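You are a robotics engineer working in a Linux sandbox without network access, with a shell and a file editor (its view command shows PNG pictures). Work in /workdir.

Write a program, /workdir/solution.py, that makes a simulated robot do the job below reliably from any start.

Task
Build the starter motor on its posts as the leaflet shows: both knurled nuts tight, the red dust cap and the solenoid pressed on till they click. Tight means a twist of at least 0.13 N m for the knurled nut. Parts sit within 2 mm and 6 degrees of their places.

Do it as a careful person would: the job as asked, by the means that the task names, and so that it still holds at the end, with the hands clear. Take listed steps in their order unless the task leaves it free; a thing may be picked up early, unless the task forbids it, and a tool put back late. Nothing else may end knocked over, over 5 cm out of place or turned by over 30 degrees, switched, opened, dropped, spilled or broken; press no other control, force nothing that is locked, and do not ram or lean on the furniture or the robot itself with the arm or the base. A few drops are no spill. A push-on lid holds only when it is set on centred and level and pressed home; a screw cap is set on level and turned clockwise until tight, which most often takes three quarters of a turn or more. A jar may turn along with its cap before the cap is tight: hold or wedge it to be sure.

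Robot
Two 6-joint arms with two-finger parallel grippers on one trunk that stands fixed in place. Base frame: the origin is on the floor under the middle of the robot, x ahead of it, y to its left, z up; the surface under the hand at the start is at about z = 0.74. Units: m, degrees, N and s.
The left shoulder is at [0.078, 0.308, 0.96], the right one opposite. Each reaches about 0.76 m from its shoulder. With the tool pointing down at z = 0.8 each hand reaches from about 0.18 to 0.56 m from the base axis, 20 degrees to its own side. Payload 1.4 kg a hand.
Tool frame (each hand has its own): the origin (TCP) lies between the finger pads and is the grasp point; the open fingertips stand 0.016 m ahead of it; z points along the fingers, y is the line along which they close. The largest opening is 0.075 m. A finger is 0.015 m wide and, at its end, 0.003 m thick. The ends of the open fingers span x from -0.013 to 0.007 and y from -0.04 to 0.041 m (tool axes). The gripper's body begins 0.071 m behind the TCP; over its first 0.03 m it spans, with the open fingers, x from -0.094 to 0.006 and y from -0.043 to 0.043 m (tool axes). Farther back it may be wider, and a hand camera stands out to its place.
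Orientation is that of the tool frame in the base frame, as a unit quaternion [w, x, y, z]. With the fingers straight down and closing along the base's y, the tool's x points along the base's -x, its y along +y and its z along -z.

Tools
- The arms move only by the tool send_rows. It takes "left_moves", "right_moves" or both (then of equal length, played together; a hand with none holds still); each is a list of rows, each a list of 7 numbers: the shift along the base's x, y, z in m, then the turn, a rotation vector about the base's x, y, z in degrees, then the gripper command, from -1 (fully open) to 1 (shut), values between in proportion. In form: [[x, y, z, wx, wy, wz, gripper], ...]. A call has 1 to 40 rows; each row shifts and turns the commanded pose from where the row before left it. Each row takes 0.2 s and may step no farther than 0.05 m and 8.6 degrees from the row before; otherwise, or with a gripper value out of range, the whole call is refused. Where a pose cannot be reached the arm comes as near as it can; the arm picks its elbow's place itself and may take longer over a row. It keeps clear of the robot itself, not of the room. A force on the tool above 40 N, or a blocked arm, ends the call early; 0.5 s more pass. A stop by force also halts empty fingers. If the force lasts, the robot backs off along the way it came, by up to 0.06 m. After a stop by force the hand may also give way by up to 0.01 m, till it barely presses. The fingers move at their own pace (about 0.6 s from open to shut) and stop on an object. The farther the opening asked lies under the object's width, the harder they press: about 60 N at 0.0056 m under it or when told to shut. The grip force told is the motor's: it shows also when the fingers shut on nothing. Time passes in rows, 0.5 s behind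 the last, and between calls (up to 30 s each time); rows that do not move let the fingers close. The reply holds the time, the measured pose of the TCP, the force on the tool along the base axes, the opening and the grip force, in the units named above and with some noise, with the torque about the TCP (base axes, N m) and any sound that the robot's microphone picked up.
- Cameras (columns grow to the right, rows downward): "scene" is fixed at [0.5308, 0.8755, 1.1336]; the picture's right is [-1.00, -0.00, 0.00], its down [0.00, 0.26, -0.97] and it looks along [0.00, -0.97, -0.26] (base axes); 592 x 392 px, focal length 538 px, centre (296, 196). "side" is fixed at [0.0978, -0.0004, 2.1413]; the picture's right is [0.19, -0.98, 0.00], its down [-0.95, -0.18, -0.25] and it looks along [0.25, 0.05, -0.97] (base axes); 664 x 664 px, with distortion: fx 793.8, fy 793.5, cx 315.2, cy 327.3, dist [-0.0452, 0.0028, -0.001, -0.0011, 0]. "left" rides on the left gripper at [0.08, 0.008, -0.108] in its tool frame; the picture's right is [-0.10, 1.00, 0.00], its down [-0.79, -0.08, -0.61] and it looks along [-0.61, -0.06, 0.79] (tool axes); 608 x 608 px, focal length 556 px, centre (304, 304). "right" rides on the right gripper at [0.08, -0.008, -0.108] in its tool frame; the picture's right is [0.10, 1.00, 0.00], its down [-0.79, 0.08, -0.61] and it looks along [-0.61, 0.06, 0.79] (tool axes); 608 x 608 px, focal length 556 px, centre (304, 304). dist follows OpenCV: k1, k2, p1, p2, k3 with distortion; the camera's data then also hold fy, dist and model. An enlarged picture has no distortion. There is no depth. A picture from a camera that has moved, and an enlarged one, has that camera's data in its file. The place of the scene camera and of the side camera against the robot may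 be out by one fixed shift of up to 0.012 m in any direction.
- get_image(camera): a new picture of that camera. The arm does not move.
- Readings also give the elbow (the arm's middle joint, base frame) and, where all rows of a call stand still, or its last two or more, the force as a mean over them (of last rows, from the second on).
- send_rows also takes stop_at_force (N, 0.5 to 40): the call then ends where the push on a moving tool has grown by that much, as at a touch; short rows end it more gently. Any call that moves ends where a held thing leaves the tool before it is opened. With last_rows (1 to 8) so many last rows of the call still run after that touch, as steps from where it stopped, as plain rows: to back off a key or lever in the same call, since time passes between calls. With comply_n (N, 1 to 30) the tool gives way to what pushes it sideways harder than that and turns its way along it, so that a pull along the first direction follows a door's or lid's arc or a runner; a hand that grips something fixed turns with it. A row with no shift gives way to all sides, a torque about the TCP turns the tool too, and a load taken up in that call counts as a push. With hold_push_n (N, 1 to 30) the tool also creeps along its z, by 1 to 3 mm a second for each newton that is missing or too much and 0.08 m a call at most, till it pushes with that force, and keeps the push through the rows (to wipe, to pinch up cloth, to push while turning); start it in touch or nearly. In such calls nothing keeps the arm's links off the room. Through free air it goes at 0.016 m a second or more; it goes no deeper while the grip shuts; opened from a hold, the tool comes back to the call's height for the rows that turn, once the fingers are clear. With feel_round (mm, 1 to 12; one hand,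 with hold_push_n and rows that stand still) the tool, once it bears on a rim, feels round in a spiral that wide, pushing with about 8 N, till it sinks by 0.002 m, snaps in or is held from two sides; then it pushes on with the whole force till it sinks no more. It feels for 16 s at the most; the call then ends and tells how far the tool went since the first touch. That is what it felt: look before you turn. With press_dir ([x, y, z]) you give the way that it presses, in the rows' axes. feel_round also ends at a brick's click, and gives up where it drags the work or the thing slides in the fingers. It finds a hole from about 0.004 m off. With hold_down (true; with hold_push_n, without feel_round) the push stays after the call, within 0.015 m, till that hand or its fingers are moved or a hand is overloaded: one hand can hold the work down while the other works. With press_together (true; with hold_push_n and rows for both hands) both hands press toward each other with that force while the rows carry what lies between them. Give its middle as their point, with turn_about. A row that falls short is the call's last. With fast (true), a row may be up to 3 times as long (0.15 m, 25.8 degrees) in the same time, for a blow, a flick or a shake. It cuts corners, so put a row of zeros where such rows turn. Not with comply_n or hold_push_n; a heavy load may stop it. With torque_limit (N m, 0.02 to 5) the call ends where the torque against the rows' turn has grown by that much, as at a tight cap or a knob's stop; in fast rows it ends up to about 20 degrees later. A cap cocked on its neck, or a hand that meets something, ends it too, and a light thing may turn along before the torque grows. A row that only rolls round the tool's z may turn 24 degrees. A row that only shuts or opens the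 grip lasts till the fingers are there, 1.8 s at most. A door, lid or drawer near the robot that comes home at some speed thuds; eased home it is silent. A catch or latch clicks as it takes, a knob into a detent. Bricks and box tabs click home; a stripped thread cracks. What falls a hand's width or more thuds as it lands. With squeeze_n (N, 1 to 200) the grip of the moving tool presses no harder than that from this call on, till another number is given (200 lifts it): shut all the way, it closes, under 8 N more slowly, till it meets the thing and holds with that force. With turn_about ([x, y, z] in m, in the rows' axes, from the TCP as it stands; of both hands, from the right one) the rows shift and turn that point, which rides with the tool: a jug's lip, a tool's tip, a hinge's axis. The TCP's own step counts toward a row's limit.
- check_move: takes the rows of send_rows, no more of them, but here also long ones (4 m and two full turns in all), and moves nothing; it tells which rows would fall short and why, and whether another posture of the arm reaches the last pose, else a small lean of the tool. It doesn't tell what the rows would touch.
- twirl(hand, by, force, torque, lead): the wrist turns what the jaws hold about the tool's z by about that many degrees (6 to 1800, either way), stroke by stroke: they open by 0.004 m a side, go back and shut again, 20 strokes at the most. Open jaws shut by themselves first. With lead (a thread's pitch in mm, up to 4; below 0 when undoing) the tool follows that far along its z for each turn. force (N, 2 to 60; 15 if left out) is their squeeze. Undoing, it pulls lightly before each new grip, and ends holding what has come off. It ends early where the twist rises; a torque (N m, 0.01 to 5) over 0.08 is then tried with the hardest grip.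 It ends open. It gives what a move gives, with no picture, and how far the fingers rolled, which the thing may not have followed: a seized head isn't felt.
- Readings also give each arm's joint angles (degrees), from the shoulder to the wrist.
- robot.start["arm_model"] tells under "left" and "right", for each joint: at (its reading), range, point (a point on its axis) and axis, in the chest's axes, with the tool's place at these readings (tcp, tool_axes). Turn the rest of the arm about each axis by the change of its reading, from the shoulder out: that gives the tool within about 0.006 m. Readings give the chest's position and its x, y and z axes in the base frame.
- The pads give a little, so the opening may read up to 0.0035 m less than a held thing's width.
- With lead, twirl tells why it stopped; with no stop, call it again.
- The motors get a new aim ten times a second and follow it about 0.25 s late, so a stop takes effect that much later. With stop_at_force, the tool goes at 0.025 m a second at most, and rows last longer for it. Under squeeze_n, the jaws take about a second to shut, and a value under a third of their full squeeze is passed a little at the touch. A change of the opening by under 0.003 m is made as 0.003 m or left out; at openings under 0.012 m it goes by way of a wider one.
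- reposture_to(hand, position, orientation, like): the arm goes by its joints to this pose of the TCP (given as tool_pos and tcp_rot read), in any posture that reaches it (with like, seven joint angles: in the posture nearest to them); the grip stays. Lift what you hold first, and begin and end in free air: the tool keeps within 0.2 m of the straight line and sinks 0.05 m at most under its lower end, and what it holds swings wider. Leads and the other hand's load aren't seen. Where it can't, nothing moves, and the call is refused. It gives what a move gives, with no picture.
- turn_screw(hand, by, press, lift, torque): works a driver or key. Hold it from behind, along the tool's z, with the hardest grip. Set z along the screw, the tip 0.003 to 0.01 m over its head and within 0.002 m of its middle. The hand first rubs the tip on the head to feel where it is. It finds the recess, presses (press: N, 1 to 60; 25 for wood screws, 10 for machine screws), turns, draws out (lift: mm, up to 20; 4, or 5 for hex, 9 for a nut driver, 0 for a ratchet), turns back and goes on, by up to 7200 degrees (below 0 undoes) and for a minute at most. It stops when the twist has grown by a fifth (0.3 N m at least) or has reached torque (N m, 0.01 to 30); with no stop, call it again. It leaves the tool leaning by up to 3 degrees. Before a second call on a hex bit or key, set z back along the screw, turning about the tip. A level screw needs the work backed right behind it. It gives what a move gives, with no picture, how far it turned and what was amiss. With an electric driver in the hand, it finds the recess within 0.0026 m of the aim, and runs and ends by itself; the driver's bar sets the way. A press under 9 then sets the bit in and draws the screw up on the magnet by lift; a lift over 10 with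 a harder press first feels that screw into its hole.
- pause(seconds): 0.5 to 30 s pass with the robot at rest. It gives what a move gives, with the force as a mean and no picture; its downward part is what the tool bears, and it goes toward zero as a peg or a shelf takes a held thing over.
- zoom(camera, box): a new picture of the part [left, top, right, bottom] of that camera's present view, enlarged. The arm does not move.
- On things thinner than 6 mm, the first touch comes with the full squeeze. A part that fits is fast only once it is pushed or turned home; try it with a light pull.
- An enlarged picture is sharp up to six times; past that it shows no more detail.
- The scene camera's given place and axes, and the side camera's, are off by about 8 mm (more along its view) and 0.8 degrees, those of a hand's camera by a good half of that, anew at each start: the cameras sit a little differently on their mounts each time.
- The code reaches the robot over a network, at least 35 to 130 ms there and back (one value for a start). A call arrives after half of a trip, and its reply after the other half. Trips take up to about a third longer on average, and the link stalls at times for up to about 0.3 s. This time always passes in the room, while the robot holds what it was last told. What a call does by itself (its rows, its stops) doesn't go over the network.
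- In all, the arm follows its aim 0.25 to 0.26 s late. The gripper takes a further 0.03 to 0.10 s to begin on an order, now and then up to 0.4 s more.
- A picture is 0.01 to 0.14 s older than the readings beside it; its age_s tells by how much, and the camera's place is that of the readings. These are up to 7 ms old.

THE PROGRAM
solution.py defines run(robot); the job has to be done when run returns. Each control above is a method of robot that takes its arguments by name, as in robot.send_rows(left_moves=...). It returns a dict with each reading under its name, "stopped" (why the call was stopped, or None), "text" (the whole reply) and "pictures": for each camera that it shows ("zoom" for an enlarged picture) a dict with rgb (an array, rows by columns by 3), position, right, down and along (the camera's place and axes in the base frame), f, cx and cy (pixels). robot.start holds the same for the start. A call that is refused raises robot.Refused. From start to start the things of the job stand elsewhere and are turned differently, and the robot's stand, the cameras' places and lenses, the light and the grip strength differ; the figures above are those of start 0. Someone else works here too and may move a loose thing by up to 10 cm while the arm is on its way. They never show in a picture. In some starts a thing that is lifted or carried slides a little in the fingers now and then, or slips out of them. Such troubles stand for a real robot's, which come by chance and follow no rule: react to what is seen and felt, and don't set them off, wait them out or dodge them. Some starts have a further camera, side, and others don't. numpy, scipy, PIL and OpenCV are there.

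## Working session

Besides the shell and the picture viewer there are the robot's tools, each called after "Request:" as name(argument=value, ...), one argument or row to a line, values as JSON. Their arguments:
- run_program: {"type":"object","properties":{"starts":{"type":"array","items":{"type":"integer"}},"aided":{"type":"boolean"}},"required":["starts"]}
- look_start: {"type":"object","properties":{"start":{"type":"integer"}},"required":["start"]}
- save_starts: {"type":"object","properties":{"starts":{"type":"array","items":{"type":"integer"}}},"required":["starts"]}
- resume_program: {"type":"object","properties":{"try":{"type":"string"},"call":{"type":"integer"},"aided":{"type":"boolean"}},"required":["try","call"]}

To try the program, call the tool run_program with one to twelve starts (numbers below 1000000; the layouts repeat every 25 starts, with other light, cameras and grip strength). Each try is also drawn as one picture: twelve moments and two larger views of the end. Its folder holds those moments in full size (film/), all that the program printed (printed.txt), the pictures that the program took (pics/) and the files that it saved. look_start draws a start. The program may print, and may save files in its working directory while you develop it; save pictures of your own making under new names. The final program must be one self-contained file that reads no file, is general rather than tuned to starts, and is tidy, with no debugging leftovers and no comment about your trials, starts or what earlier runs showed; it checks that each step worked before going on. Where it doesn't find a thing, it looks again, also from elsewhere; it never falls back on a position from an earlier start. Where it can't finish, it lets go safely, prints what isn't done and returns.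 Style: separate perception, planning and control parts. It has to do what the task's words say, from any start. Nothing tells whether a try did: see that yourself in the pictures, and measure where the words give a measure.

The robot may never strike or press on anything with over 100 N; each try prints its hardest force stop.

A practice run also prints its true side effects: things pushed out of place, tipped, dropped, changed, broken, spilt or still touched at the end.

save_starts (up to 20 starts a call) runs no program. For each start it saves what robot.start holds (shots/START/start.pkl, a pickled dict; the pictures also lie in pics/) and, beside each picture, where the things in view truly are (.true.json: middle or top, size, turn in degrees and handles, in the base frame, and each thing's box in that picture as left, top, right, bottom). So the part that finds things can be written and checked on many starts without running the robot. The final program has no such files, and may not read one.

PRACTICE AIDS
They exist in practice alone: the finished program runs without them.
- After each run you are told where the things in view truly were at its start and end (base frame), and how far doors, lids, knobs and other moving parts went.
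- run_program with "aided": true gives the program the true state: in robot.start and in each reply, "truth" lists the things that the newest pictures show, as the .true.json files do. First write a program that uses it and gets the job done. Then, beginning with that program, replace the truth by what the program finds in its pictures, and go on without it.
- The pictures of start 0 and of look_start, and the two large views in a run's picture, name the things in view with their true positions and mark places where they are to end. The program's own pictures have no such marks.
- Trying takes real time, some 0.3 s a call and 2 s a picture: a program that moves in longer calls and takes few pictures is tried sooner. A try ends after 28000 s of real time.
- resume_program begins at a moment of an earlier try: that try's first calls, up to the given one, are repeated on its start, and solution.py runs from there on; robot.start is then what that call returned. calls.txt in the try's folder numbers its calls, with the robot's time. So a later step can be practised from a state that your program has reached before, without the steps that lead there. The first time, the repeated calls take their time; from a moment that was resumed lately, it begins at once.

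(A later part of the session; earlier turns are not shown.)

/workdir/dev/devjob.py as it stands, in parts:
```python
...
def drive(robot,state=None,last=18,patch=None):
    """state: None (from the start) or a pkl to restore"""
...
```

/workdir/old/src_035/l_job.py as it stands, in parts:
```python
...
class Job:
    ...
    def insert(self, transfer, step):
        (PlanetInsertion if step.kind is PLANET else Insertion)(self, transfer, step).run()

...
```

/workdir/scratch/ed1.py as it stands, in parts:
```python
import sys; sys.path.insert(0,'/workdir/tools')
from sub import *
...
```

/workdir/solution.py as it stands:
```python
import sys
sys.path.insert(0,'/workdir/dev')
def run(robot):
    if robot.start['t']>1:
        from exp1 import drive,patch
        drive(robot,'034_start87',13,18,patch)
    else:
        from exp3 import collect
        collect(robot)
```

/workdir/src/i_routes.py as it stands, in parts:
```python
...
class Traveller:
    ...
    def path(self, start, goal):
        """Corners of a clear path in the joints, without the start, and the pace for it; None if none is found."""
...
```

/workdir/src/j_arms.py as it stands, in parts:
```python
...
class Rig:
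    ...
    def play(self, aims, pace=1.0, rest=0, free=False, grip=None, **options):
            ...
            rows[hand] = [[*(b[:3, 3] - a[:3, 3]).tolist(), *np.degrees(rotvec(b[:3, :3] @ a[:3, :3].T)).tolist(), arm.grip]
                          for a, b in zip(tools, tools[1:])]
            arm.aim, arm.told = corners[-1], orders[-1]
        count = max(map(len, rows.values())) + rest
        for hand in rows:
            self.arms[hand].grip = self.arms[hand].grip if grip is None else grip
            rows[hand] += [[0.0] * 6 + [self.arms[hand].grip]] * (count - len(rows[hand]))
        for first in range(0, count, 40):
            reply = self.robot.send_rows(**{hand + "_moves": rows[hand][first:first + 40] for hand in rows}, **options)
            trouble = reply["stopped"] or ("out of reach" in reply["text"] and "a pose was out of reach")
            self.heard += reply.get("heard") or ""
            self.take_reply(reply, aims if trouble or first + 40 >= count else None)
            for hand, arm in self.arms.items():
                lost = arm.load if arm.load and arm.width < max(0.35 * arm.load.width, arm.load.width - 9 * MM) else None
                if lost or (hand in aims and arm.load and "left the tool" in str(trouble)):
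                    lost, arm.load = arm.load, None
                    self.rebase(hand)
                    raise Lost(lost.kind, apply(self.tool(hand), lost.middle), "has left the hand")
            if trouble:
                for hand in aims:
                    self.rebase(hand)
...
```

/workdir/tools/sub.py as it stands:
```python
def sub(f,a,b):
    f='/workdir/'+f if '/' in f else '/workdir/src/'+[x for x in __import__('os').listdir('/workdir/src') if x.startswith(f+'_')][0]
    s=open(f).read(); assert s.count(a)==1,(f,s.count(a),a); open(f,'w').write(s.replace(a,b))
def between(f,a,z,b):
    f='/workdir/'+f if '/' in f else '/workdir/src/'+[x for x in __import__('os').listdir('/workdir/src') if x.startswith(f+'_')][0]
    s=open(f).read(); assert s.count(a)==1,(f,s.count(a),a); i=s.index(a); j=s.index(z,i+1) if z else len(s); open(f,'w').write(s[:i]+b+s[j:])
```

```bash
cd /workdir; cat > scratch/ed3.py <<'EOF'
import sys; sys.path.insert(0,'/workdir/tools')
from sub import *
sub('j','''            reply = self.robot.send_rows(**{hand + "_moves": rows[hand][first:first + 40] for hand in rows}, **options)
''','''            try:
                reply = self.robot.send_rows(**{hand + "_moves": rows[hand][first:first + 40] for hand in rows}, **options)
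            except self.robot.Refused as refusal:
                reply = {**self.reply, "stopped": str(refusal), "heard": ""}
''')
EOF
python3 scratch/ed3.py
cat > dev/stub.py <<'EOF'
import sys
sys.path.insert(0, '/workdir/dev')
from devjob import drive
def run(robot):
    drive(robot)
EOF
cp dev/stub.py solution.py; cat tools/brief.py; cat src/l_survey.py | sed -n 1,60p
```

```text
"""brief.py RUNFOLDER [regex to drop] : compact notes"""
import re,sys
drop=sys.argv[2] if len(sys.argv)>2 else None
for l in open('/workdir/runs/'+sys.argv[1]+'/notes.txt'):
    l=re.sub(r'np.float64\((-?\d+\.\d\d?)\d*\)',r'\1',l.rstrip()); l=re.sub(r' +',' ',l); l=re.sub(r'(\.\d{4})\d+',r'\1',l).replace('[ ','[').replace(' ]',']')
    if drop and re.search(drop,l): continue
    print(l[:200])
from k_sight import *

CELL = 2.5 * MM
LEAST_CREDIT = 0.3
# Parts are looked for in this order. Those of one tier may look alike, and compete for what is seen.
TIERS = ([FRAME], [ARMATURE, CAP], [SOLENOID, RING, BRUSH_PLATE], [BRACKET, COVER, PINION], [CARRIER, PLUNGER, FORK],
         [NUT, PLANET, SPRING])
KEY_PAINTS = {kind: kind.shape.paints[:1] for kind in KINDS} | {ARMATURE: ["copper"], PINION: ["brass", "dark"], SOLENOID: ["brass", "black"]}


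def board_from_afar(view):
    """The middle of the board as a fixed camera shows it."""
    xs, ys = np.meshgrid(np.arange(0.1, 0.8, 0.004), np.arange(-0.45, 0.5, 0.004), indexing="ij")
    points = np.dstack([xs, ys, 0 * xs + TABLE_HEIGHT + BOARD_THICKNESS])
    pixels = view.project(points).astype(np.float32)
    top = cv2.remap(view.rgb, pixels[..., 0], pixels[..., 1], cv2.INTER_LINEAR).astype(float) + 10
    blue = ((top[..., 2] / top[..., 0] > 1.25) & (top[..., 1] > 55)).astype(np.float32)
    cover = cv2.GaussianBlur(cv2.blur(blue, (137, 75), borderType=cv2.BORDER_CONSTANT), (0, 0), 3)
    return points.reshape(-1, 3)[cover.argmax()]


def housing_from_afar(view):
    starts, near = [], board_from_afar(view)
    for yaw in range(0, 360, 10):
        T = pose(turn(EZ, yaw), near)
        merit, shift = slide_search(HOUSING, T, view, 70, grain=1.5, most=200)
        starts.append((merit, slid(T, view, shift, apply(T, HOUSING.middle))))
    starts.sort(key=lambda start: -start[0])
    return max((fit_pose(HOUSING, T, [view], stiffness(40, (1, 1, 8)), slack=5) for _, T in starts[:4]),
               key=lambda fit: fit.score)


def coverage(view, points, bodies):
    """How well a view shows what is at some points, from 0 to 1."""
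    shown = cv2.erode(open_map(view, bodies), np.ones((25, 25), np.uint8), borderValue=0)
    return look_up(shown, view, points) * np.minimum(0.45 / np.linalg.norm(points - view.eye, axis=-1), 1) ** 2


def find_table(views, world):
    """The corners of the stretch of the table on which parts can lie: from its near edge to the leaflet's foot."""
    xs, ys = np.meshgrid(np.arange(0.05, 0.85, CELL), np.arange(-0.55, 0.55, 4 * CELL), indexing="ij")
    points = np.dstack([xs, ys, 0 * xs + world.board_top - BOARD_THICKNESS])
    shown = [look_up(open_map(view, []), view, points) for view in views]
    ground = sum(free * look_up(paint_map(view, paint), view, points) for view, free in zip(views, shown) for paint in ("board", "wood"))
    edge = xs[((ground - 0.3 * sum(shown)) / (sum(shown) + 0.1)).sum(1).cumsum().argmin(), 0]
    return np.array([(min(edge, world.board[0] - BOARD_HALF[0]) - 0.01, -0.5), (world.board[0] + 0.3, 0.53)])


def find_leaflet(views, world):
    """The pose of the leaflet, which leans on its stand behind the board."""
    foot = pose(world.bench[:3, :3], [*world.board, world.board_top - BOARD_THICKNESS])
    shifts = np.array(list(itertools.product(np.arange(0.15, 0.36, 0.007), np.arange(-0.15, 0.15, 0.007), [0])))
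    a, b, _, d = LEAFLET.solids[0].top
    across, up = (grid.ravel() for grid in np.meshgrid(np.linspace(-0.14, 1.14, 20), np.linspace(-0.15, 0.9, 12)))
    points = apply(foot, a + np.outer(across, b - a) + np.outer(up, d - a) + shifts[:, None])
    signs = np.where((across > 0) & (across < 1) & (up > 0), 1, -1)
    votes = sum(look_up(open_map(view, world.motor()), view, points)
                * (look_up(cv2.dilate(paint_map(view, "white"), np.ones((5, 5), np.uint8)), view, points) - 0.5) @ signs for view in views)
    start = shifted(foot, foot[:3, :3] @ shifts[votes.argmax()])
    return fit_pose(LEAFLET, start, views, stiffness((10, 10, 1), (0.2, 1.5, 3)), world.motor(), 8, np.zeros(3)).T
```

Request:
run_program(
  starts=[8,11,12,13,16,17,18,19,20,21,22,23],
)

```text
start 8: the program ran to its end; ended at 1789 s after 1214 calls; force stops 0; side effects: none; picture: runs/040_start8/film.png
truly, at the start (base frame, m): pinion drive middle [0.537, 0.0, 0.773], turned -62.0 degrees; shift fork middle [0.58, 0.063, 0.76], turned 14.0 degrees; ring gear middle [0.273, 0.147, 0.75], turned 156.0 degrees; planet carrier middle [0.623, -0.067, 0.773], turned 60.0 degrees; planet gear middle [0.553, -0.135, 0.756], turned -137.0 degrees; planet gear middle [0.508, 0.163, 0.756], turned 175.0 degrees; planet gear middle [0.48, -0.151, 0.756], turned -130.0 degrees; gear cover plate middle [0.634, 0.264, 0.746], turned 66.0 degrees; starter armature middle [0.565, 0.151, 0.803], turned 160.0 degrees; field frame middle [0.493, 0.346, 0.786], turned 179.0 degrees; brush plate middle [0.42, 0.177, 0.759], turned -172.0 degrees; end bracket middle [0.401, 0.321, 0.762], turned -100.0 degrees; solenoid plunger middle [0.263, -0.078, 0.762], turned -137.0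 degrees; return spring middle [0.391, -0.1, 0.763], turned -136.0 degrees; knurled nut middle [0.593, -0.324, 0.746], turned 111.0 degrees; knurled nut middle [0.641, -0.192, 0.746], turned -7.0 degrees
truly, at the end (base frame, m): pinion drive middle [0.427, 0.055, 0.785], turned -60.0 degrees; shift fork middle [0.427, 0.026, 0.807], turned -90.0 degrees; ring gear middle [0.427, 0.055, 0.817], turned -121.0 degrees; planet carrier middle [0.427, 0.055, 0.79], turned 28.0 degrees; planet gear middle [0.42, 0.043, 0.819], turned 58.0 degrees; planet gear middle [0.42, 0.067, 0.819], turned 171.0 degrees; planet gear middle [0.44, 0.054, 0.819], turned 39.0 degrees; gear cover plate middle [0.427, 0.055, 0.83], turned -22.0 degrees; starter armature middle [0.427, 0.055, 0.866], turned 165.0 degrees; field frame middle [0.427, 0.055, 0.856], turned -122.0 degrees; brush plate middle [0.427, 0.055, 0.899], turned 90.0 degrees; end bracket middle [0.427, 0.054, 0.91], turned 90.0 degrees; solenoid plunger middle [0.427, -0.003, 0.829], turned -172.0 degrees; return spring middle [0.427, -0.004, 0.852], turned -155.0 degrees; knurled nut middle [0.465, 0.055, 0.918], turned 125.0 degrees; knurled nut middle [0.389, 0.055, 0.917], turned -27.0 degrees

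start 11: the program ran to its end; ended at 1564 s after 1030 calls; force stops 0; side effects: none; picture: runs/040_start11/film.png
truly, at the start (base frame, m): pinion drive middle [0.62, 0.011, 0.761], turned 60.0 degrees; shift fork middle [0.316, -0.089, 0.76], turned -118.0 degrees; ring gear middle [0.34, 0.206, 0.762], turned 61.0 degrees; planet carrier middle [0.543, -0.044, 0.785], turned 72.0 degrees; planet gear middle [0.277, 0.045, 0.744], turned -5.0 degrees; planet gear middle [0.277, -0.315, 0.744], turned 89.0 degrees; planet gear middle [0.348, -0.243, 0.756], turned -8.0 degrees; gear cover plate middle [0.361, 0.088, 0.758], turned 13.0 degrees; starter armature middle [0.521, 0.253, 0.791], turned -79.0 degrees; field frame middle [0.621, 0.199, 0.786], turned 54.0 degrees; brush plate middle [0.454, 0.075, 0.759], turned -90.0 degrees; end bracket middle [0.447, 0.168, 0.764], turned -90.0 degrees; solenoid plunger middle [0.524, 0.035, 0.774], turned -162.0 degrees; return spring middle [0.281, -0.203, 0.751], turned -172.0 degrees; knurled nut middle [0.448, -0.176, 0.758], turned 55.0 degrees; knurled nut middle [0.6, -0.261, 0.758], turned -36.0 degrees
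truly, at the end (base frame, m): pinion drive middle [0.427, -0.045, 0.785], turned 17.0 degrees; shift fork middle [0.427, -0.073, 0.807], turned -91.0 degrees; ring gear middle [0.427, -0.045, 0.817], turned -138.0 degrees; planet carrier middle [0.427, -0.045, 0.79], turned 136.0 degrees; planet gear middle [0.423, -0.032, 0.819], turned 34.0 degrees; planet gear middle [0.417, -0.055, 0.819], turned 92.0 degrees; planet gear middle [0.44, -0.049, 0.819], turned 170.0 degrees; gear cover plate middle [0.427, -0.045, 0.83], turned -41.0 degrees; starter armature middle [0.427, -0.046, 0.866], turned -98.0 degrees; field frame middle [0.427, -0.045, 0.856], turned -92.0 degrees; brush plate middle [0.427, -0.045, 0.899], turned -90.0 degrees; end bracket middle [0.427, -0.046, 0.91], turned -90.0 degrees; solenoid plunger middle [0.426, -0.103, 0.829], turned -85.0 degrees; return spring middle [0.426, -0.103, 0.852], turned 135.0 degrees; knurled nut middle [0.389, -0.045, 0.917], turned 29.0 degrees; knurled nut middle [0.465, -0.045, 0.918], turned -29.0 degrees

start 12: the program ran to its end; ended at 671 s after 434 calls; force stops 0; side effects: none; picture: runs/040_start12/film.png
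truly, at the start (base frame, m): pinion drive middle [0.624, 0.023, 0.761], turned -26.0 degrees; shift fork middle [0.6, 0.102, 0.76], turned 170.0 degrees; ring gear middle [0.332, 0.312, 0.762], turned 48.0 degrees; planet carrier middle [0.458, -0.085, 0.785], turned -14.0 degrees; planet gear middle [0.65, -0.07, 0.744], turned -172.0 degrees; planet gear middle [0.577, 0.041, 0.756], turned 63.0 degrees; planet gear middle [0.276, -0.086, 0.744], turned 23.0 degrees; gear cover plate middle [0.637, 0.171, 0.746], turned -16.0 degrees; starter armature middle [0.29, 0.138, 0.791], turned 11.0 degrees; field frame middle [0.552, 0.268, 0.792], turned -90.0 degrees; brush plate middle [0.395, 0.151, 0.759], turned -155.0 degrees; end bracket middle [0.438, 0.314, 0.764], turned -174.0 degrees; solenoid plunger middle [0.304, -0.274, 0.762], turned -178.0 degrees; return spring middle [0.563, -0.14, 0.763], turned -96.0 degrees; knurled nut middle [0.508, -0.102, 0.758], turned -40.0 degrees; knurled nut middle [0.276, -0.179, 0.746], turned 28.0 degrees
truly, at the end (base frame, m): pinion drive middle [0.428, 0.055, 0.785], turned 17.0 degrees; shift fork middle [0.427, 0.027, 0.807], turned -90.0 degrees; ring gear middle [0.428, 0.055, 0.817], turned -38.0 degrees; planet carrier middle [0.428, 0.055, 0.79], turned 38.0 degrees; planet gear middle [0.423, 0.043, 0.819], turned 91.0 degrees; planet gear middle [0.441, 0.058, 0.819], turned 78.0 degrees; planet gear middle [0.438, 0.046, 0.822], turned 145.0 degrees; gear cover plate middle [0.637, 0.171, 0.746], turned -16.0 degrees; starter armature middle [0.29, 0.138, 0.791], turned 11.0 degrees; field frame middle [0.552, 0.268, 0.792], turned -90.0 degrees; brush plate middle [0.395, 0.151, 0.759], turned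 -155.0 degrees; end bracket middle [0.438, 0.314, 0.764], turned -174.0 degrees; solenoid plunger middle [0.304, -0.274, 0.762], turned -178.0 degrees; return spring middle [0.563, -0.14, 0.763], turned -96.0 degrees; knurled nut middle [0.508, -0.102, 0.758], turned -40.0 degrees; knurled nut middle [0.276, -0.179, 0.746], turned 28.0 degrees

start 13: the program ran to its end; ended at 77 s after 41 calls; force stops 1, the hardest at 41 N; side effects: none; picture: runs/040_start13/film.png
truly, at the start (base frame, m): pinion drive middle [0.637, -0.039, 0.761], turned 151.0 degrees; shift fork middle [0.287, 0.054, 0.753], turned 122.0 degrees; ring gear middle [0.3, 0.383, 0.757], turned -5.0 degrees; planet carrier middle [0.65, -0.164, 0.773], turned -32.0 degrees; planet gear middle [0.371, 0.24, 0.756], turned -90.0 degrees; planet gear middle [0.521, 0.135, 0.756], turned -11.0 degrees; planet gear middle [0.314, 0.139, 0.756], turned -163.0 degrees; gear cover plate middle [0.346, -0.049, 0.758], turned 100.0 degrees; starter armature middle [0.597, 0.128, 0.803], turned 114.0 degrees; field frame middle [0.629, 0.328, 0.786], turned -70.0 degrees; brush plate middle [0.454, 0.225, 0.759], turned -90.0 degrees; end bracket middle [0.472, 0.329, 0.764], turned -157.0 degrees; solenoid plunger middle [0.363, -0.24, 0.762], turned 167.0 degrees; return spring middle [0.53, 0.019, 0.763], turned 0.0 degrees; knurled nut middle [0.275, 0.276, 0.746], turned 91.0 degrees; knurled nut middle [0.406, -0.184, 0.758], turned 82.0 degrees
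truly, at the end (base frame, m): pinion drive middle [0.637, -0.039, 0.761], turned 151.0 degrees; shift fork middle [0.287, 0.054, 0.753], turned 122.0 degrees; ring gear middle [0.3, 0.383, 0.757], turned -5.0 degrees; planet carrier middle [0.65, -0.164, 0.773], turned -32.0 degrees; planet gear middle [0.371, 0.24, 0.756], turned -90.0 degrees; planet gear middle [0.521, 0.135, 0.756], turned -11.0 degrees; planet gear middle [0.314, 0.139, 0.756], turned -163.0 degrees; gear cover plate middle [0.346, -0.049, 0.758], turned 100.0 degrees; starter armature middle [0.597, 0.128, 0.803], turned 114.0 degrees; field frame middle [0.629, 0.328, 0.786], turned -70.0 degrees; brush plate middle [0.454, 0.225, 0.759], turned -90.0 degrees; end bracket middle [0.472, 0.329, 0.764], turned -157.0 degrees; solenoid plunger middle [0.363, -0.24, 0.762], turned 167.0 degrees; return spring middle [0.53, 0.019, 0.763], turned 0.0 degrees; knurled nut middle [0.275, 0.276, 0.746], turned 91.0 degrees; knurled nut middle [0.406, -0.184, 0.758], turned 82.0 degrees

start 16: the program ran to its end; ended at 1071 s after 866 calls; force stops 0; side effects: none; picture: runs/040_start16/film.png
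truly, at the start (base frame, m): pinion drive middle [0.478, 0.121, 0.773], turned 86.0 degrees; shift fork middle [0.569, 0.149, 0.756], turned 0.0 degrees; ring gear middle [0.269, 0.402, 0.75], turned 92.0 degrees; planet carrier middle [0.234, -0.123, 0.773], turned 5.0 degrees; planet gear middle [0.328, -0.005, 0.756], turned -1.0 degrees; planet gear middle [0.398, -0.131, 0.756], turned -36.0 degrees; planet gear middle [0.601, -0.02, 0.744], turned -165.0 degrees; gear cover plate middle [0.256, 0.13, 0.758], turned 10.0 degrees; starter armature middle [0.263, 0.045, 0.803], turned -144.0 degrees; field frame middle [0.521, 0.329, 0.792], turned 56.0 degrees; brush plate middle [0.404, 0.225, 0.759], turned -90.0 degrees; end bracket middle [0.392, 0.357, 0.764], turned -136.0 degrees; solenoid plunger middle [0.231, -0.209, 0.762], turned -103.0 degrees; return spring middle [0.528, -0.22, 0.751], turned -96.0 degrees; knurled nut middle [0.297, -0.229, 0.746], turned 43.0 degrees; knurled nut middle [0.371, -0.09, 0.758], turned -65.0 degrees
truly, at the end (base frame, m): pinion drive middle [0.377, 0.105, 0.785], turned -66.0 degrees; shift fork middle [0.377, 0.078, 0.807], turned -89.0 degrees; ring gear middle [0.376, 0.105, 0.817], turned 148.0 degrees; planet carrier middle [0.376, 0.105, 0.79], turned 27.0 degrees; planet gear middle [0.38, 0.115, 0.819], turned 37.0 degrees; planet gear middle [0.327, 0.179, 0.756], turned -99.0 degrees; planet gear middle [0.601, -0.02, 0.744], turned -165.0 degrees; gear cover plate middle [0.256, 0.13, 0.758], turned 10.0 degrees; starter armature middle [0.263, 0.045, 0.803], turned -144.0 degrees; field frame middle [0.521, 0.329, 0.792], turned 56.0 degrees; brush plate middle [0.404, 0.225, 0.759], turned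 -90.0 degrees; end bracket middle [0.392, 0.357, 0.764], turned -136.0 degrees; solenoid plunger middle [0.231, -0.209, 0.762], turned -103.0 degrees; return spring middle [0.528, -0.22, 0.751], turned -96.0 degrees; knurled nut middle [0.297, -0.229, 0.746], turned 43.0 degrees; knurled nut middle [0.371, -0.09, 0.758], turned -65.0 degrees

start 17: the program ran to its end; ended at 395 s after 194 calls; force stops 0; side effects: st planet3 is still touched; picture: runs/040_start17/film.png
truly, at the start (base frame, m): pinion drive middle [0.507, -0.236, 0.761], turned -142.0 degrees; shift fork middle [0.508, 0.075, 0.76], turned -134.0 degrees; ring gear middle [0.247, 0.135, 0.76], turned 154.0 degrees; planet carrier middle [0.562, 0.206, 0.773], turned 115.0 degrees; planet gear middle [0.41, -0.132, 0.756], turned 37.0 degrees; planet gear middle [0.592, -0.138, 0.744], turned 9.0 degrees; planet gear middle [0.35, -0.092, 0.756], turned -54.0 degrees; gear cover plate middle [0.27, 0.423, 0.746], turned -130.0 degrees; starter armature middle [0.303, 0.247, 0.803], turned -78.0 degrees; field frame middle [0.537, 0.316, 0.792], turned -157.0 degrees; brush plate middle [0.433, 0.203, 0.759], turned -96.0 degrees; end bracket middle [0.428, 0.396, 0.752], turned -80.0 degrees; solenoid plunger middle [0.585, 0.026, 0.762], turned 136.0 degrees; return spring middle [0.232, -0.072, 0.751], turned -121.0 degrees; knurled nut middle [0.269, -0.043, 0.758], turned 58.0 degrees; knurled nut middle [0.225, 0.207, 0.746], turned -106.0 degrees
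truly, at the end (base frame, m): pinion drive middle [0.377, 0.105, 0.785], turned -74.0 degrees; shift fork middle [0.376, 0.076, 0.807], turned -91.0 degrees; ring gear middle [0.377, 0.105, 0.817], turned 69.0 degrees; planet carrier middle [0.377, 0.105, 0.79], turned 150.0 degrees; planet gear middle [0.41, -0.132, 0.756], turned 37.0 degrees; planet gear middle [0.592, -0.138, 0.744], turned 9.0 degrees; planet gear middle [0.31, 0.424, 1.024], turned 116.0 degrees; gear cover plate middle [0.27, 0.423, 0.746], turned -130.0 degrees; starter armature middle [0.303, 0.247, 0.803], turned -78.0 degrees; field frame middle [0.537, 0.316, 0.792], turned -157.0 degrees; brush plate middle [0.433, 0.203, 0.759], turned -96.0 degrees; end bracket middle [0.428, 0.396, 0.752], turned -80.0 degrees; solenoid plunger middle [0.585, 0.026, 0.762], turned 136.0 degrees; return spring middle [0.232, -0.072, 0.751], turned -121.0 degrees; knurled nut middle [0.269, -0.043, 0.758], turned 58.0 degrees; knurled nut middle [0.225, 0.207, 0.746], turned -106.0 degrees

start 18: the program ran to its end; ended at 408 s after 177 calls; force stops 0; side effects: none; picture: runs/040_start18/film.png
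truly, at the start (base frame, m): pinion drive middle [0.576, -0.208, 0.761], turned -88.0 degrees; shift fork middle [0.579, -0.017, 0.752], turned -34.0 degrees; ring gear middle [0.422, 0.317, 0.75], turned -90.0 degrees; planet carrier middle [0.507, 0.106, 0.785], turned 91.0 degrees; planet gear middle [0.461, -0.184, 0.756], turned -46.0 degrees; planet gear middle [0.574, -0.315, 0.744], turned -153.0 degrees; planet gear middle [0.228, -0.086, 0.744], turned -20.0 degrees; gear cover plate middle [0.288, 0.084, 0.758], turned 19.0 degrees; starter armature middle [0.569, 0.066, 0.791], turned -4.0 degrees; field frame middle [0.583, 0.275, 0.78], turned -150.0 degrees; brush plate middle [0.404, 0.125, 0.759], turned -90.0 degrees; end bracket middle [0.397, 0.218, 0.764], turned -90.0 degrees; solenoid plunger middle [0.506, -0.251, 0.774], turned -143.0 degrees; return spring middle [0.337, -0.284, 0.763], turned 24.0 degrees; knurled nut middle [0.626, -0.098, 0.746], turned -179.0 degrees; knurled nut middle [0.297, -0.324, 0.746], turned -31.0 degrees
truly, at the end (base frame, m): pinion drive middle [0.376, 0.005, 0.785], turned -29.0 degrees; shift fork middle [0.377, -0.022, 0.812], turned -89.0 degrees; ring gear middle [0.422, 0.317, 0.75], turned -90.0 degrees; planet carrier middle [0.507, 0.106, 0.785], turned 91.0 degrees; planet gear middle [0.461, -0.184, 0.756], turned -46.0 degrees; planet gear middle [0.574, -0.315, 0.744], turned -153.0 degrees; planet gear middle [0.228, -0.086, 0.744], turned -20.0 degrees; gear cover plate middle [0.288, 0.084, 0.758], turned 19.0 degrees; starter armature middle [0.569, 0.066, 0.791], turned -4.0 degrees; field frame middle [0.583, 0.275, 0.78], turned -150.0 degrees; brush plate middle [0.404, 0.125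, 0.759], turned -90.0 degrees; end bracket middle [0.397, 0.218, 0.764], turned -90.0 degrees; solenoid plunger middle [0.506, -0.251, 0.774], turned -143.0 degrees; return spring middle [0.337, -0.284, 0.763], turned 24.0 degrees; knurled nut middle [0.626, -0.098, 0.746], turned -179.0 degrees; knurled nut middle [0.297, -0.324, 0.746], turned -31.0 degrees

start 19: the program ran to its end; ended at 901 s after 486 calls; force stops 1, the hardest at 48 N; side effects: none; picture: runs/040_start19/film.png
truly, at the start (base frame, m): pinion drive middle [0.633, -0.072, 0.761], turned 130.0 degrees; shift fork middle [0.569, 0.035, 0.76], turned 174.0 degrees; ring gear middle [0.28, 0.27, 0.756], turned 151.0 degrees; planet carrier middle [0.643, 0.188, 0.773], turned 94.0 degrees; planet gear middle [0.638, -0.169, 0.744], turned 138.0 degrees; planet gear middle [0.284, -0.108, 0.744], turned -158.0 degrees; planet gear middle [0.281, 0.115, 0.744], turned -178.0 degrees; gear cover plate middle [0.353, -0.083, 0.758], turned 170.0 degrees; starter armature middle [0.51, 0.351, 0.791], turned -179.0 degrees; field frame middle [0.569, 0.115, 0.792], turned 100.0 degrees; brush plate middle [0.408, 0.139, 0.759], turned -101.0 degrees; end bracket middle [0.447, 0.268, 0.764], turned -90.0 degrees; solenoid plunger middle [0.632, -0.214, 0.762], turned 78.0 degrees; return spring middle [0.36, -0.263, 0.751], turned -6.0 degrees; knurled nut middle [0.386, -0.23, 0.758], turned 1.0 degrees; knurled nut middle [0.265, 0.184, 0.746], turned -132.0 degrees
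truly, at the end (base frame, m): pinion drive middle [0.427, 0.055, 0.785], turned -154.0 degrees; shift fork middle [0.427, 0.028, 0.807], turned -89.0 degrees; ring gear middle [0.427, 0.055, 0.817], turned 5.0 degrees; planet carrier middle [0.427, 0.055, 0.79], turned 155.0 degrees; planet gear middle [0.44, 0.057, 0.819], turned -27.0 degrees; planet gear middle [0.422, 0.052, 0.822], turned -3.0 degrees; planet gear middle [0.419, 0.066, 0.819], turned -95.0 degrees; gear cover plate middle [0.353, -0.083, 0.758], turned 170.0 degrees; starter armature middle [0.51, 0.351, 0.791], turned -179.0 degrees; field frame middle [0.569, 0.115, 0.792], turned 100.0 degrees; brush plate middle [0.408, 0.139, 0.759], turned -101.0 degrees; end bracket middle [0.447, 0.268, 0.764], turned -90.0 degrees; solenoid plunger middle [0.632, -0.214, 0.762], turned 78.0 degrees; return spring middle [0.36, -0.263, 0.751], turned -6.0 degrees; knurled nut middle [0.386, -0.23, 0.758], turned 1.0 degrees; knurled nut middle [0.265, 0.184, 0.746], turned -132.0 degrees

start 20: the program ran to its end; ended at 1748 s after 1084 calls; force stops 0; side effects: none; picture: runs/040_start20/film.png
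truly, at the start (base frame, m): pinion drive middle [0.261, 0.004, 0.773], turned 180.0 degrees; shift fork middle [0.571, -0.032, 0.752], turned 76.0 degrees; ring gear middle [0.262, 0.082, 0.762], turned -121.0 degrees; planet carrier middle [0.24, -0.111, 0.773], turned -112.0 degrees; planet gear middle [0.579, 0.202, 0.744], turned -79.0 degrees; planet gear middle [0.334, -0.294, 0.744], turned -91.0 degrees; planet gear middle [0.457, 0.129, 0.756], turned 130.0 degrees; gear cover plate middle [0.247, 0.212, 0.756], turned 19.0 degrees; starter armature middle [0.567, -0.12, 0.791], turned -106.0 degrees; field frame middle [0.581, 0.259, 0.786], turned -2.0 degrees; brush plate middle [0.388, 0.207, 0.759], turned 81.0 degrees; end bracket middle [0.416, 0.364, 0.752], turned -70.0 degrees; solenoid plunger middle [0.236, -0.043, 0.762], turned 34.0 degrees; return spring middle [0.573, 0.092, 0.751], turned 99.0 degrees; knurled nut middle [0.292, -0.285, 0.746], turned -8.0 degrees; dust cap middle [0.338, -0.148, 0.758], turned 105.0 degrees
truly, at the end (base frame, m): pinion drive middle [0.377, 0.055, 0.785], turned -174.0 degrees; shift fork middle [0.378, 0.027, 0.807], turned -90.0 degrees; ring gear middle [0.378, 0.055, 0.817], turned 38.0 degrees; planet carrier middle [0.377, 0.055, 0.79], turned -89.0 degrees; planet gear middle [0.371, 0.043, 0.819], turned -155.0 degrees; planet gear middle [0.391, 0.055, 0.819], turned 149.0 degrees; planet gear middle [0.371, 0.066, 0.819], turned 138.0 degrees; gear cover plate middle [0.378, 0.054, 0.83], turned 91.0 degrees; starter armature middle [0.378, 0.054, 0.866], turned -132.0 degrees; field frame middle [0.378, 0.054, 0.856], turned -91.0 degrees; brush plate middle [0.378, 0.054, 0.899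], turned 90.0 degrees; end bracket middle [0.378, 0.054, 0.91], turned -90.0 degrees; solenoid plunger middle [0.377, -0.003, 0.829], turned -11.0 degrees; return spring middle [0.378, -0.003, 0.852], turned 113.0 degrees; knurled nut middle [0.34, 0.055, 0.917], turned 117.0 degrees; knurled nut middle [0.416, 0.055, 0.918], turned 16.0 degrees

start 21: the program ran to its end; ended at 1712 s after 1025 calls; force stops 0; side effects: none; picture: runs/040_start21/film.png
truly, at the start (base frame, m): pinion drive middle [0.567, -0.323, 0.761], turned 126.0 degrees; shift fork middle [0.579, 0.076, 0.752], turned -27.0 degrees; ring gear middle [0.262, -0.112, 0.762], turned 170.0 degrees; planet carrier middle [0.585, -0.134, 0.773], turned -92.0 degrees; planet gear middle [0.223, 0.013, 0.744], turned -61.0 degrees; planet gear middle [0.278, -0.016, 0.756], turned -40.0 degrees; planet gear middle [0.397, -0.307, 0.756], turned -40.0 degrees; gear cover plate middle [0.55, -0.031, 0.758], turned -111.0 degrees; starter armature middle [0.474, 0.085, 0.803], turned -180.0 degrees; field frame middle [0.398, 0.245, 0.78], turned 134.0 degrees; brush plate middle [0.346, 0.076, 0.759], turned 53.0 degrees; end bracket middle [0.27, 0.264, 0.752], turned 105.0 degrees; solenoid plunger middle [0.217, -0.048, 0.762], turned 14.0 degrees; return spring middle [0.269, -0.246, 0.763], turned -41.0 degrees; knurled nut middle [0.232, 0.052, 0.746], turned 71.0 degrees; knurled nut middle [0.347, -0.369, 0.746], turned -178.0 degrees
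truly, at the end (base frame, m): pinion drive middle [0.377, -0.045, 0.785], turned -44.0 degrees; shift fork middle [0.376, -0.073, 0.807], turned -89.0 degrees; ring gear middle [0.377, -0.045, 0.817], turned -162.0 degrees; planet carrier middle [0.377, -0.045, 0.79], turned -90.0 degrees; planet gear middle [0.37, -0.057, 0.819], turned -128.0 degrees; planet gear middle [0.37, -0.033, 0.819], turned -4.0 degrees; planet gear middle [0.39, -0.045, 0.819], turned 140.0 degrees; gear cover plate middle [0.377, -0.046, 0.83], turned 176.0 degrees; starter armature middle [0.377, -0.046, 0.866], turned 165.0 degrees; field frame middle [0.377, -0.046, 0.856], turned -88.0 degrees; brush plate middle [0.377, -0.046, 0.899], turned 90.0 degrees; end bracket middle [0.376, -0.046, 0.91], turned 90.0 degrees; solenoid plunger middle [0.376, -0.103, 0.829], turned -62.0 degrees; return spring middle [0.376, -0.103, 0.852], turned -96.0 degrees; knurled nut middle [0.339, -0.045, 0.917], turned 167.0 degrees; knurled nut middle [0.415, -0.045, 0.918], turned -140.0 degrees

start 22: the program ran to its end; ended at 59 s after 33 calls; force stops 0; side effects: none; picture: runs/040_start22/film.png
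truly, at the start (base frame, m): pinion drive middle [0.424, -0.181, 0.773], turned 47.0 degrees; shift fork middle [0.575, 0.258, 0.76], turned -160.0 degrees; ring gear middle [0.346, 0.273, 0.762], turned -73.0 degrees; planet carrier middle [0.275, -0.049, 0.773], turned -66.0 degrees; planet gear middle [0.6, -0.225, 0.744], turned -99.0 degrees; planet gear middle [0.542, 0.195, 0.756], turned -125.0 degrees; planet gear middle [0.31, -0.226, 0.744], turned 102.0 degrees; gear cover plate middle [0.297, 0.052, 0.757], turned -116.0 degrees; starter armature middle [0.319, 0.153, 0.803], turned 80.0 degrees; field frame middle [0.656, 0.364, 0.77], turned 110.0 degrees; brush plate middle [0.438, 0.257, 0.759], turned -60.0 degrees; end bracket middle [0.445, 0.391, 0.758], turned 31.0 degrees; solenoid plunger middle [0.484, -0.164, 0.774], turned -159.0 degrees; return spring middle [0.323, -0.181, 0.763], turned 160.0 degrees; knurled nut middle [0.273, -0.141, 0.746], turned -47.0 degrees; knurled nut middle [0.263, 0.121, 0.746], turned 167.0 degrees
truly, at the end (base frame, m): pinion drive middle [0.424, -0.181, 0.773], turned 47.0 degrees; shift fork middle [0.575, 0.258, 0.76], turned -160.0 degrees; ring gear middle [0.346, 0.273, 0.762], turned -73.0 degrees; planet carrier middle [0.275, -0.049, 0.773], turned -66.0 degrees; planet gear middle [0.6, -0.225, 0.744], turned -99.0 degrees; planet gear middle [0.542, 0.195, 0.756], turned -125.0 degrees; planet gear middle [0.31, -0.226, 0.744], turned 102.0 degrees; gear cover plate middle [0.297, 0.052, 0.757], turned -116.0 degrees; starter armature middle [0.319, 0.153, 0.803], turned 80.0 degrees; field frame middle [0.656, 0.364, 0.77], turned 110.0 degrees; brush plate middle [0.438, 0.257,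 0.759], turned -60.0 degrees; end bracket middle [0.445, 0.391, 0.758], turned 31.0 degrees; solenoid plunger middle [0.484, -0.164, 0.774], turned -159.0 degrees; return spring middle [0.323, -0.181, 0.763], turned 160.0 degrees; knurled nut middle [0.273, -0.141, 0.746], turned -47.0 degrees; knurled nut middle [0.263, 0.121, 0.746], turned 167.0 degrees

start 23: the program ran to its end; ended at 1440 s after 879 calls; force stops 0; side effects: none; picture: runs/040_start23/film.png
truly, at the start (base frame, m): pinion drive middle [0.209, -0.015, 0.773], turned -96.0 degrees; shift fork middle [0.471, -0.092, 0.76], turned -67.0 degrees; ring gear middle [0.205, 0.281, 0.762], turned 114.0 degrees; planet carrier middle [0.513, -0.233, 0.773], turned -159.0 degrees; planet gear middle [0.276, -0.293, 0.744], turned 125.0 degrees; planet gear middle [0.421, 0.156, 0.756], turned -126.0 degrees; planet gear middle [0.461, 0.02, 0.756], turned 164.0 degrees; gear cover plate middle [0.534, 0.158, 0.746], turned -15.0 degrees; starter armature middle [0.342, 0.346, 0.791], turned -58.0 degrees; field frame middle [0.53, 0.353, 0.77], turned -41.0 degrees; brush plate middle [0.354, 0.175, 0.759], turned -90.0 degrees; end bracket middle [0.362, 0.265, 0.764], turned -88.0 degrees; solenoid plunger middle [0.222, 0.159, 0.774], turned 73.0 degrees; return spring middle [0.181, -0.062, 0.751], turned 150.0 degrees; knurled nut middle [0.481, -0.173, 0.758], turned 62.0 degrees; knurled nut middle [0.274, -0.128, 0.758], turned 24.0 degrees
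truly, at the end (base frame, m): pinion drive middle [0.327, 0.055, 0.785], turned -178.0 degrees; shift fork middle [0.327, 0.027, 0.807], turned -91.0 degrees; ring gear middle [0.327, 0.055, 0.817], turned 16.0 degrees; planet carrier middle [0.327, 0.055, 0.79], turned -93.0 degrees; planet gear middle [0.32, 0.044, 0.819], turned 53.0 degrees; planet gear middle [0.321, 0.067, 0.819], turned 4.0 degrees; planet gear middle [0.341, 0.054, 0.819], turned 0.0 degrees; gear cover plate middle [0.327, 0.055, 0.83], turned 28.0 degrees; starter armature middle [0.327, 0.055, 0.866], turned -109.0 degrees; field frame middle [0.327, 0.055, 0.856], turned -92.0 degrees; brush plate middle [0.327, 0.055, 0.899], turned -90.0 degrees; end bracket middle [0.327, 0.054, 0.91], turned -90.0 degrees; solenoid plunger middle [0.327, -0.003, 0.829], turned 41.0 degrees; return spring middle [0.181, -0.062, 0.751], turned 150.0 degrees; knurled nut middle [0.365, 0.055, 0.918], turned 65.0 degrees; knurled nut middle [0.289, 0.055, 0.917], turned -2.0 degrees
```

```bash
cd /workdir; cat > tools/sum.sh <<'EOF'
# sum.sh RUN : troubles and outcomes of each start
for d in /workdir/runs/$1_start*; do echo "== $(basename $d)"; grep -E "TROUBLE|GAVE|DONE|CRASH|Error|STEP end|^  File.*src" $d/notes.txt | sed -e 's/ TROUBLE trouble//' | cut -c1-150 | awk '{k=$0; sub(/^ *[0-9]+ [0-9.]+ /,"",k); if(k==p){n++}else{if(n)print "   (x" n+1 ")"; n=0; print}; p=k} END{if(n)print "   (x" n+1 ")"}'; done
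EOF
sh tools/sum.sh 040
```

```text
== 040_start11
102 302.6 the planet carrier has left the hand
138 460.1 the grip has missed the planet gear
251 759.7 the field frame lies otherwise than was planned for
   (x2)
DONE
STEP end call 1030 t 1564 real 4390 in calls 3786 cpu 240 MB 393
== 040_start12
158 452.6 the planet gear has left the hand
222 636.5 there is no way to grip the planet gear
   (x8)
GAVE UP the planet gear could not be put in its place ['fit the planet gear']
STEP end call 434 t 671 real 2460 in calls 1050 cpu 827 MB 358
== 040_start13
GAVE UP a move was cut short ['fit the pinion drive']
STEP end call 41 t 77 real 87 in calls 71 cpu 11 MB 243
== 040_start16
212 566.0 the planet gear does not go in
   (x7)
GAVE UP the planet gear could not be put in its place ['fit the planet gear']
STEP end call 866 t 1071 real 2603 in calls 2017 cpu 222 MB 371
== 040_start17
123 345.2 the planet gear has shifted in the hand
124 348.2 there is no way to grip the planet gear
   (x9)
GAVE UP the planet gear could not be put in its place ['fit the planet gear']
STEP end call 194 t 395 real 891 in calls 444 cpu 154 MB 353
== 040_start18
 81 203.2 a move was cut short
117 373.8 there is no way to grip the shift fork
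   (x8)
GAVE UP the shift fork could not be put in its place ['fit the shift fork']
STEP end call 177 t 408 real 2509 in calls 380 cpu 1390 MB 444
== 040_start19
105 327.1 the planet carrier lies otherwise than was planned for
205 679.5 a move was cut short
   (x2)
217 744.7 the planet gear is not where it was
223 768.9 a move was cut short
   (x2)
229 790.6 the planet gear is not where it was
231 805.9 a move was cut short
244 868.0 there is no way to grip the planet gear
   (x2)
GAVE UP the planet gear could not be put in its place ['fit the planet gear']
STEP end call 486 t 901 real 1796 in calls 1028 cpu 319 MB 382
== 040_start20
 74 181.4 a move was cut short
217 744.3 the armature has left the hand
260 921.7 the hand has met something
DONE
STEP end call 1084 t 1748 real 4214 in calls 3543 cpu 286 MB 385
== 040_start21
 68 152.2 the grip has missed the pinion drive
126 442.7 the planet carrier can't be found
215 780.2 the armature has left the hand
260 930.0 the brush plate has left the hand
269 965.1 the grip has missed the brush plate
295 1029.6 the end bracket has left the hand
DONE
STEP end call 1025 t 1712 real 4211 in calls 3582 cpu 266 MB 362
== 040_start22
GAVE UP a move was cut short ['fit the pinion drive']
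STEP end call 33 t 59 real 83 in calls 58 cpu 9 MB 236
== 040_start23
450 1400.6 there is no way to grip the return spring
   (x10)
GAVE UP the return spring could not be put in its place ['fit the return spring']
STEP end call 879 t 1440 real 3822 in calls 2995 cpu 498 MB 478
== 040_start8
102 320.9 the planet carrier lies otherwise than was planned for
   (x2)
108 341.5 the planet carrier is not where it was
173 498.9 the planet gear is not where it was
286 784.3 the field frame lies otherwise than was planned for
   (x4)
339 924.8 the grip has missed the brush plate
375 1032.1 the dust cap is not where it was
527 1561.0 the return spring has shifted in the hand
   (x2)
577 1743.8 the solenoid has not clicked
DONE
STEP end call 1214 t 1789 real 4617 in calls 3970 cpu 278 MB 375
```

```bash
cd /workdir; for s in 13 22; do python3 tools/brief.py 040_start$s | tail -8; tail -3 runs/040_start$s/calls.txt | cut -c1-300; done; for s in 18 19 20; do grep -h "stopped" runs/040_start$s/notes.txt | cut -c1-330; done
```

```text
 19 54.3 board hand left score [0.85] n [157] moved [-3.64 -1.24 0.45 0.03 0.46 0.16]
 20 61.4 board hand right score [0.73] n [95] moved [0.32 -0.46 -0.07 -0.16 0.2 -0.02]
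 21 64.7 board hand right score [0.84] n [141] moved [0.59 -0.5 -0.32 0.05 0.09 -0.12]
 22 67.3 board hand right score [0.75] n [83] moved [0.69 -0.81 -0.11 -0.49 0.41 -0.]
 23 69.8 board hand right score [0.59] n [27] moved [-0.24 -0.41 -0.41 0.07 -0.6 0.56]
 24 72.5 stopped text ['stopped in row 8 (right hand): the force on the tool passed its limit at 41 N (the readings are from after the stop); the commanded pose is now the measured one']
GAVE UP a move was cut short ['fit the pinion drive']
STEP end call 41 t 77 real 87 in calls 71 cpu 11 MB 243
39 72.5 s send_rows
40 73.3 s reposture_to
41 77.0 s send_rows
 16 40.9 board hand left score [0.85] n [174] moved [0.27 -0.97 -0.18 0.06 -0.33 -0.08]
 17 45.4 housing hand left score [0.77] n [1592] moved [-0.45 -0.47 -0.2 -0.19 -0.11 -0.08]
 18 45.4 board hand left score [0.78] n [110] moved [-0.14 -0.62 -0. -0.07 -0.15 -0.05]
 19 48.3 board hand left score [0.97] n [31] moved [-4.06 0.78 -0.03 -0.02 0.13 0.23]
 20 51.2 board hand left score [0.97] n [81] moved [0.99 0.65 0.18 0.11 0.07 0.04]
 21 56.6 stopped text ['stopped in row 5 (right hand): the arm was blocked; the commanded pose is now the measured one']
GAVE UP a move was cut short ['fit the pinion drive']
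STEP end call 33 t 59 real 83 in calls 58 cpu 9 MB 236
31 56.6 s send_rows
32 57.4 s reposture_to
33 59.0 s send_rows
 80 203.2 stopped text ['stopped in row 2 (right hand): the held thing left the tool; the commanded pose is now the measured one']
204 679.5 stopped text ["left hand out of reach, approached as far as the arm can: row 1 (row 1: the arm can't take that pose from this posture; short by 0.0 m and 4.0 degrees)"]
213 734.0 stopped text ['stopped in row 10 (right hand): the arm was blocked (forearm on something outside); the commanded pose is now the measured one']
222 768.9 stopped text ['stopped in row 12 (right hand): the force on the tool passed its limit at 48 N (the readings are from after the stop); the commanded pose is now the measured one']
225 781.8 stopped text ['stopped in row 16 (right hand): the arm was blocked (forearm on something outside); the commanded pose is now the measured one']
230 805.9 stopped text ['stopped in row 9 (right hand): the arm was blocked; the commanded pose is now the measured one']
 73 181.4 stopped text ['stopped in row 2 (left hand): the held thing left the tool; the commanded pose is now the measured one']
```

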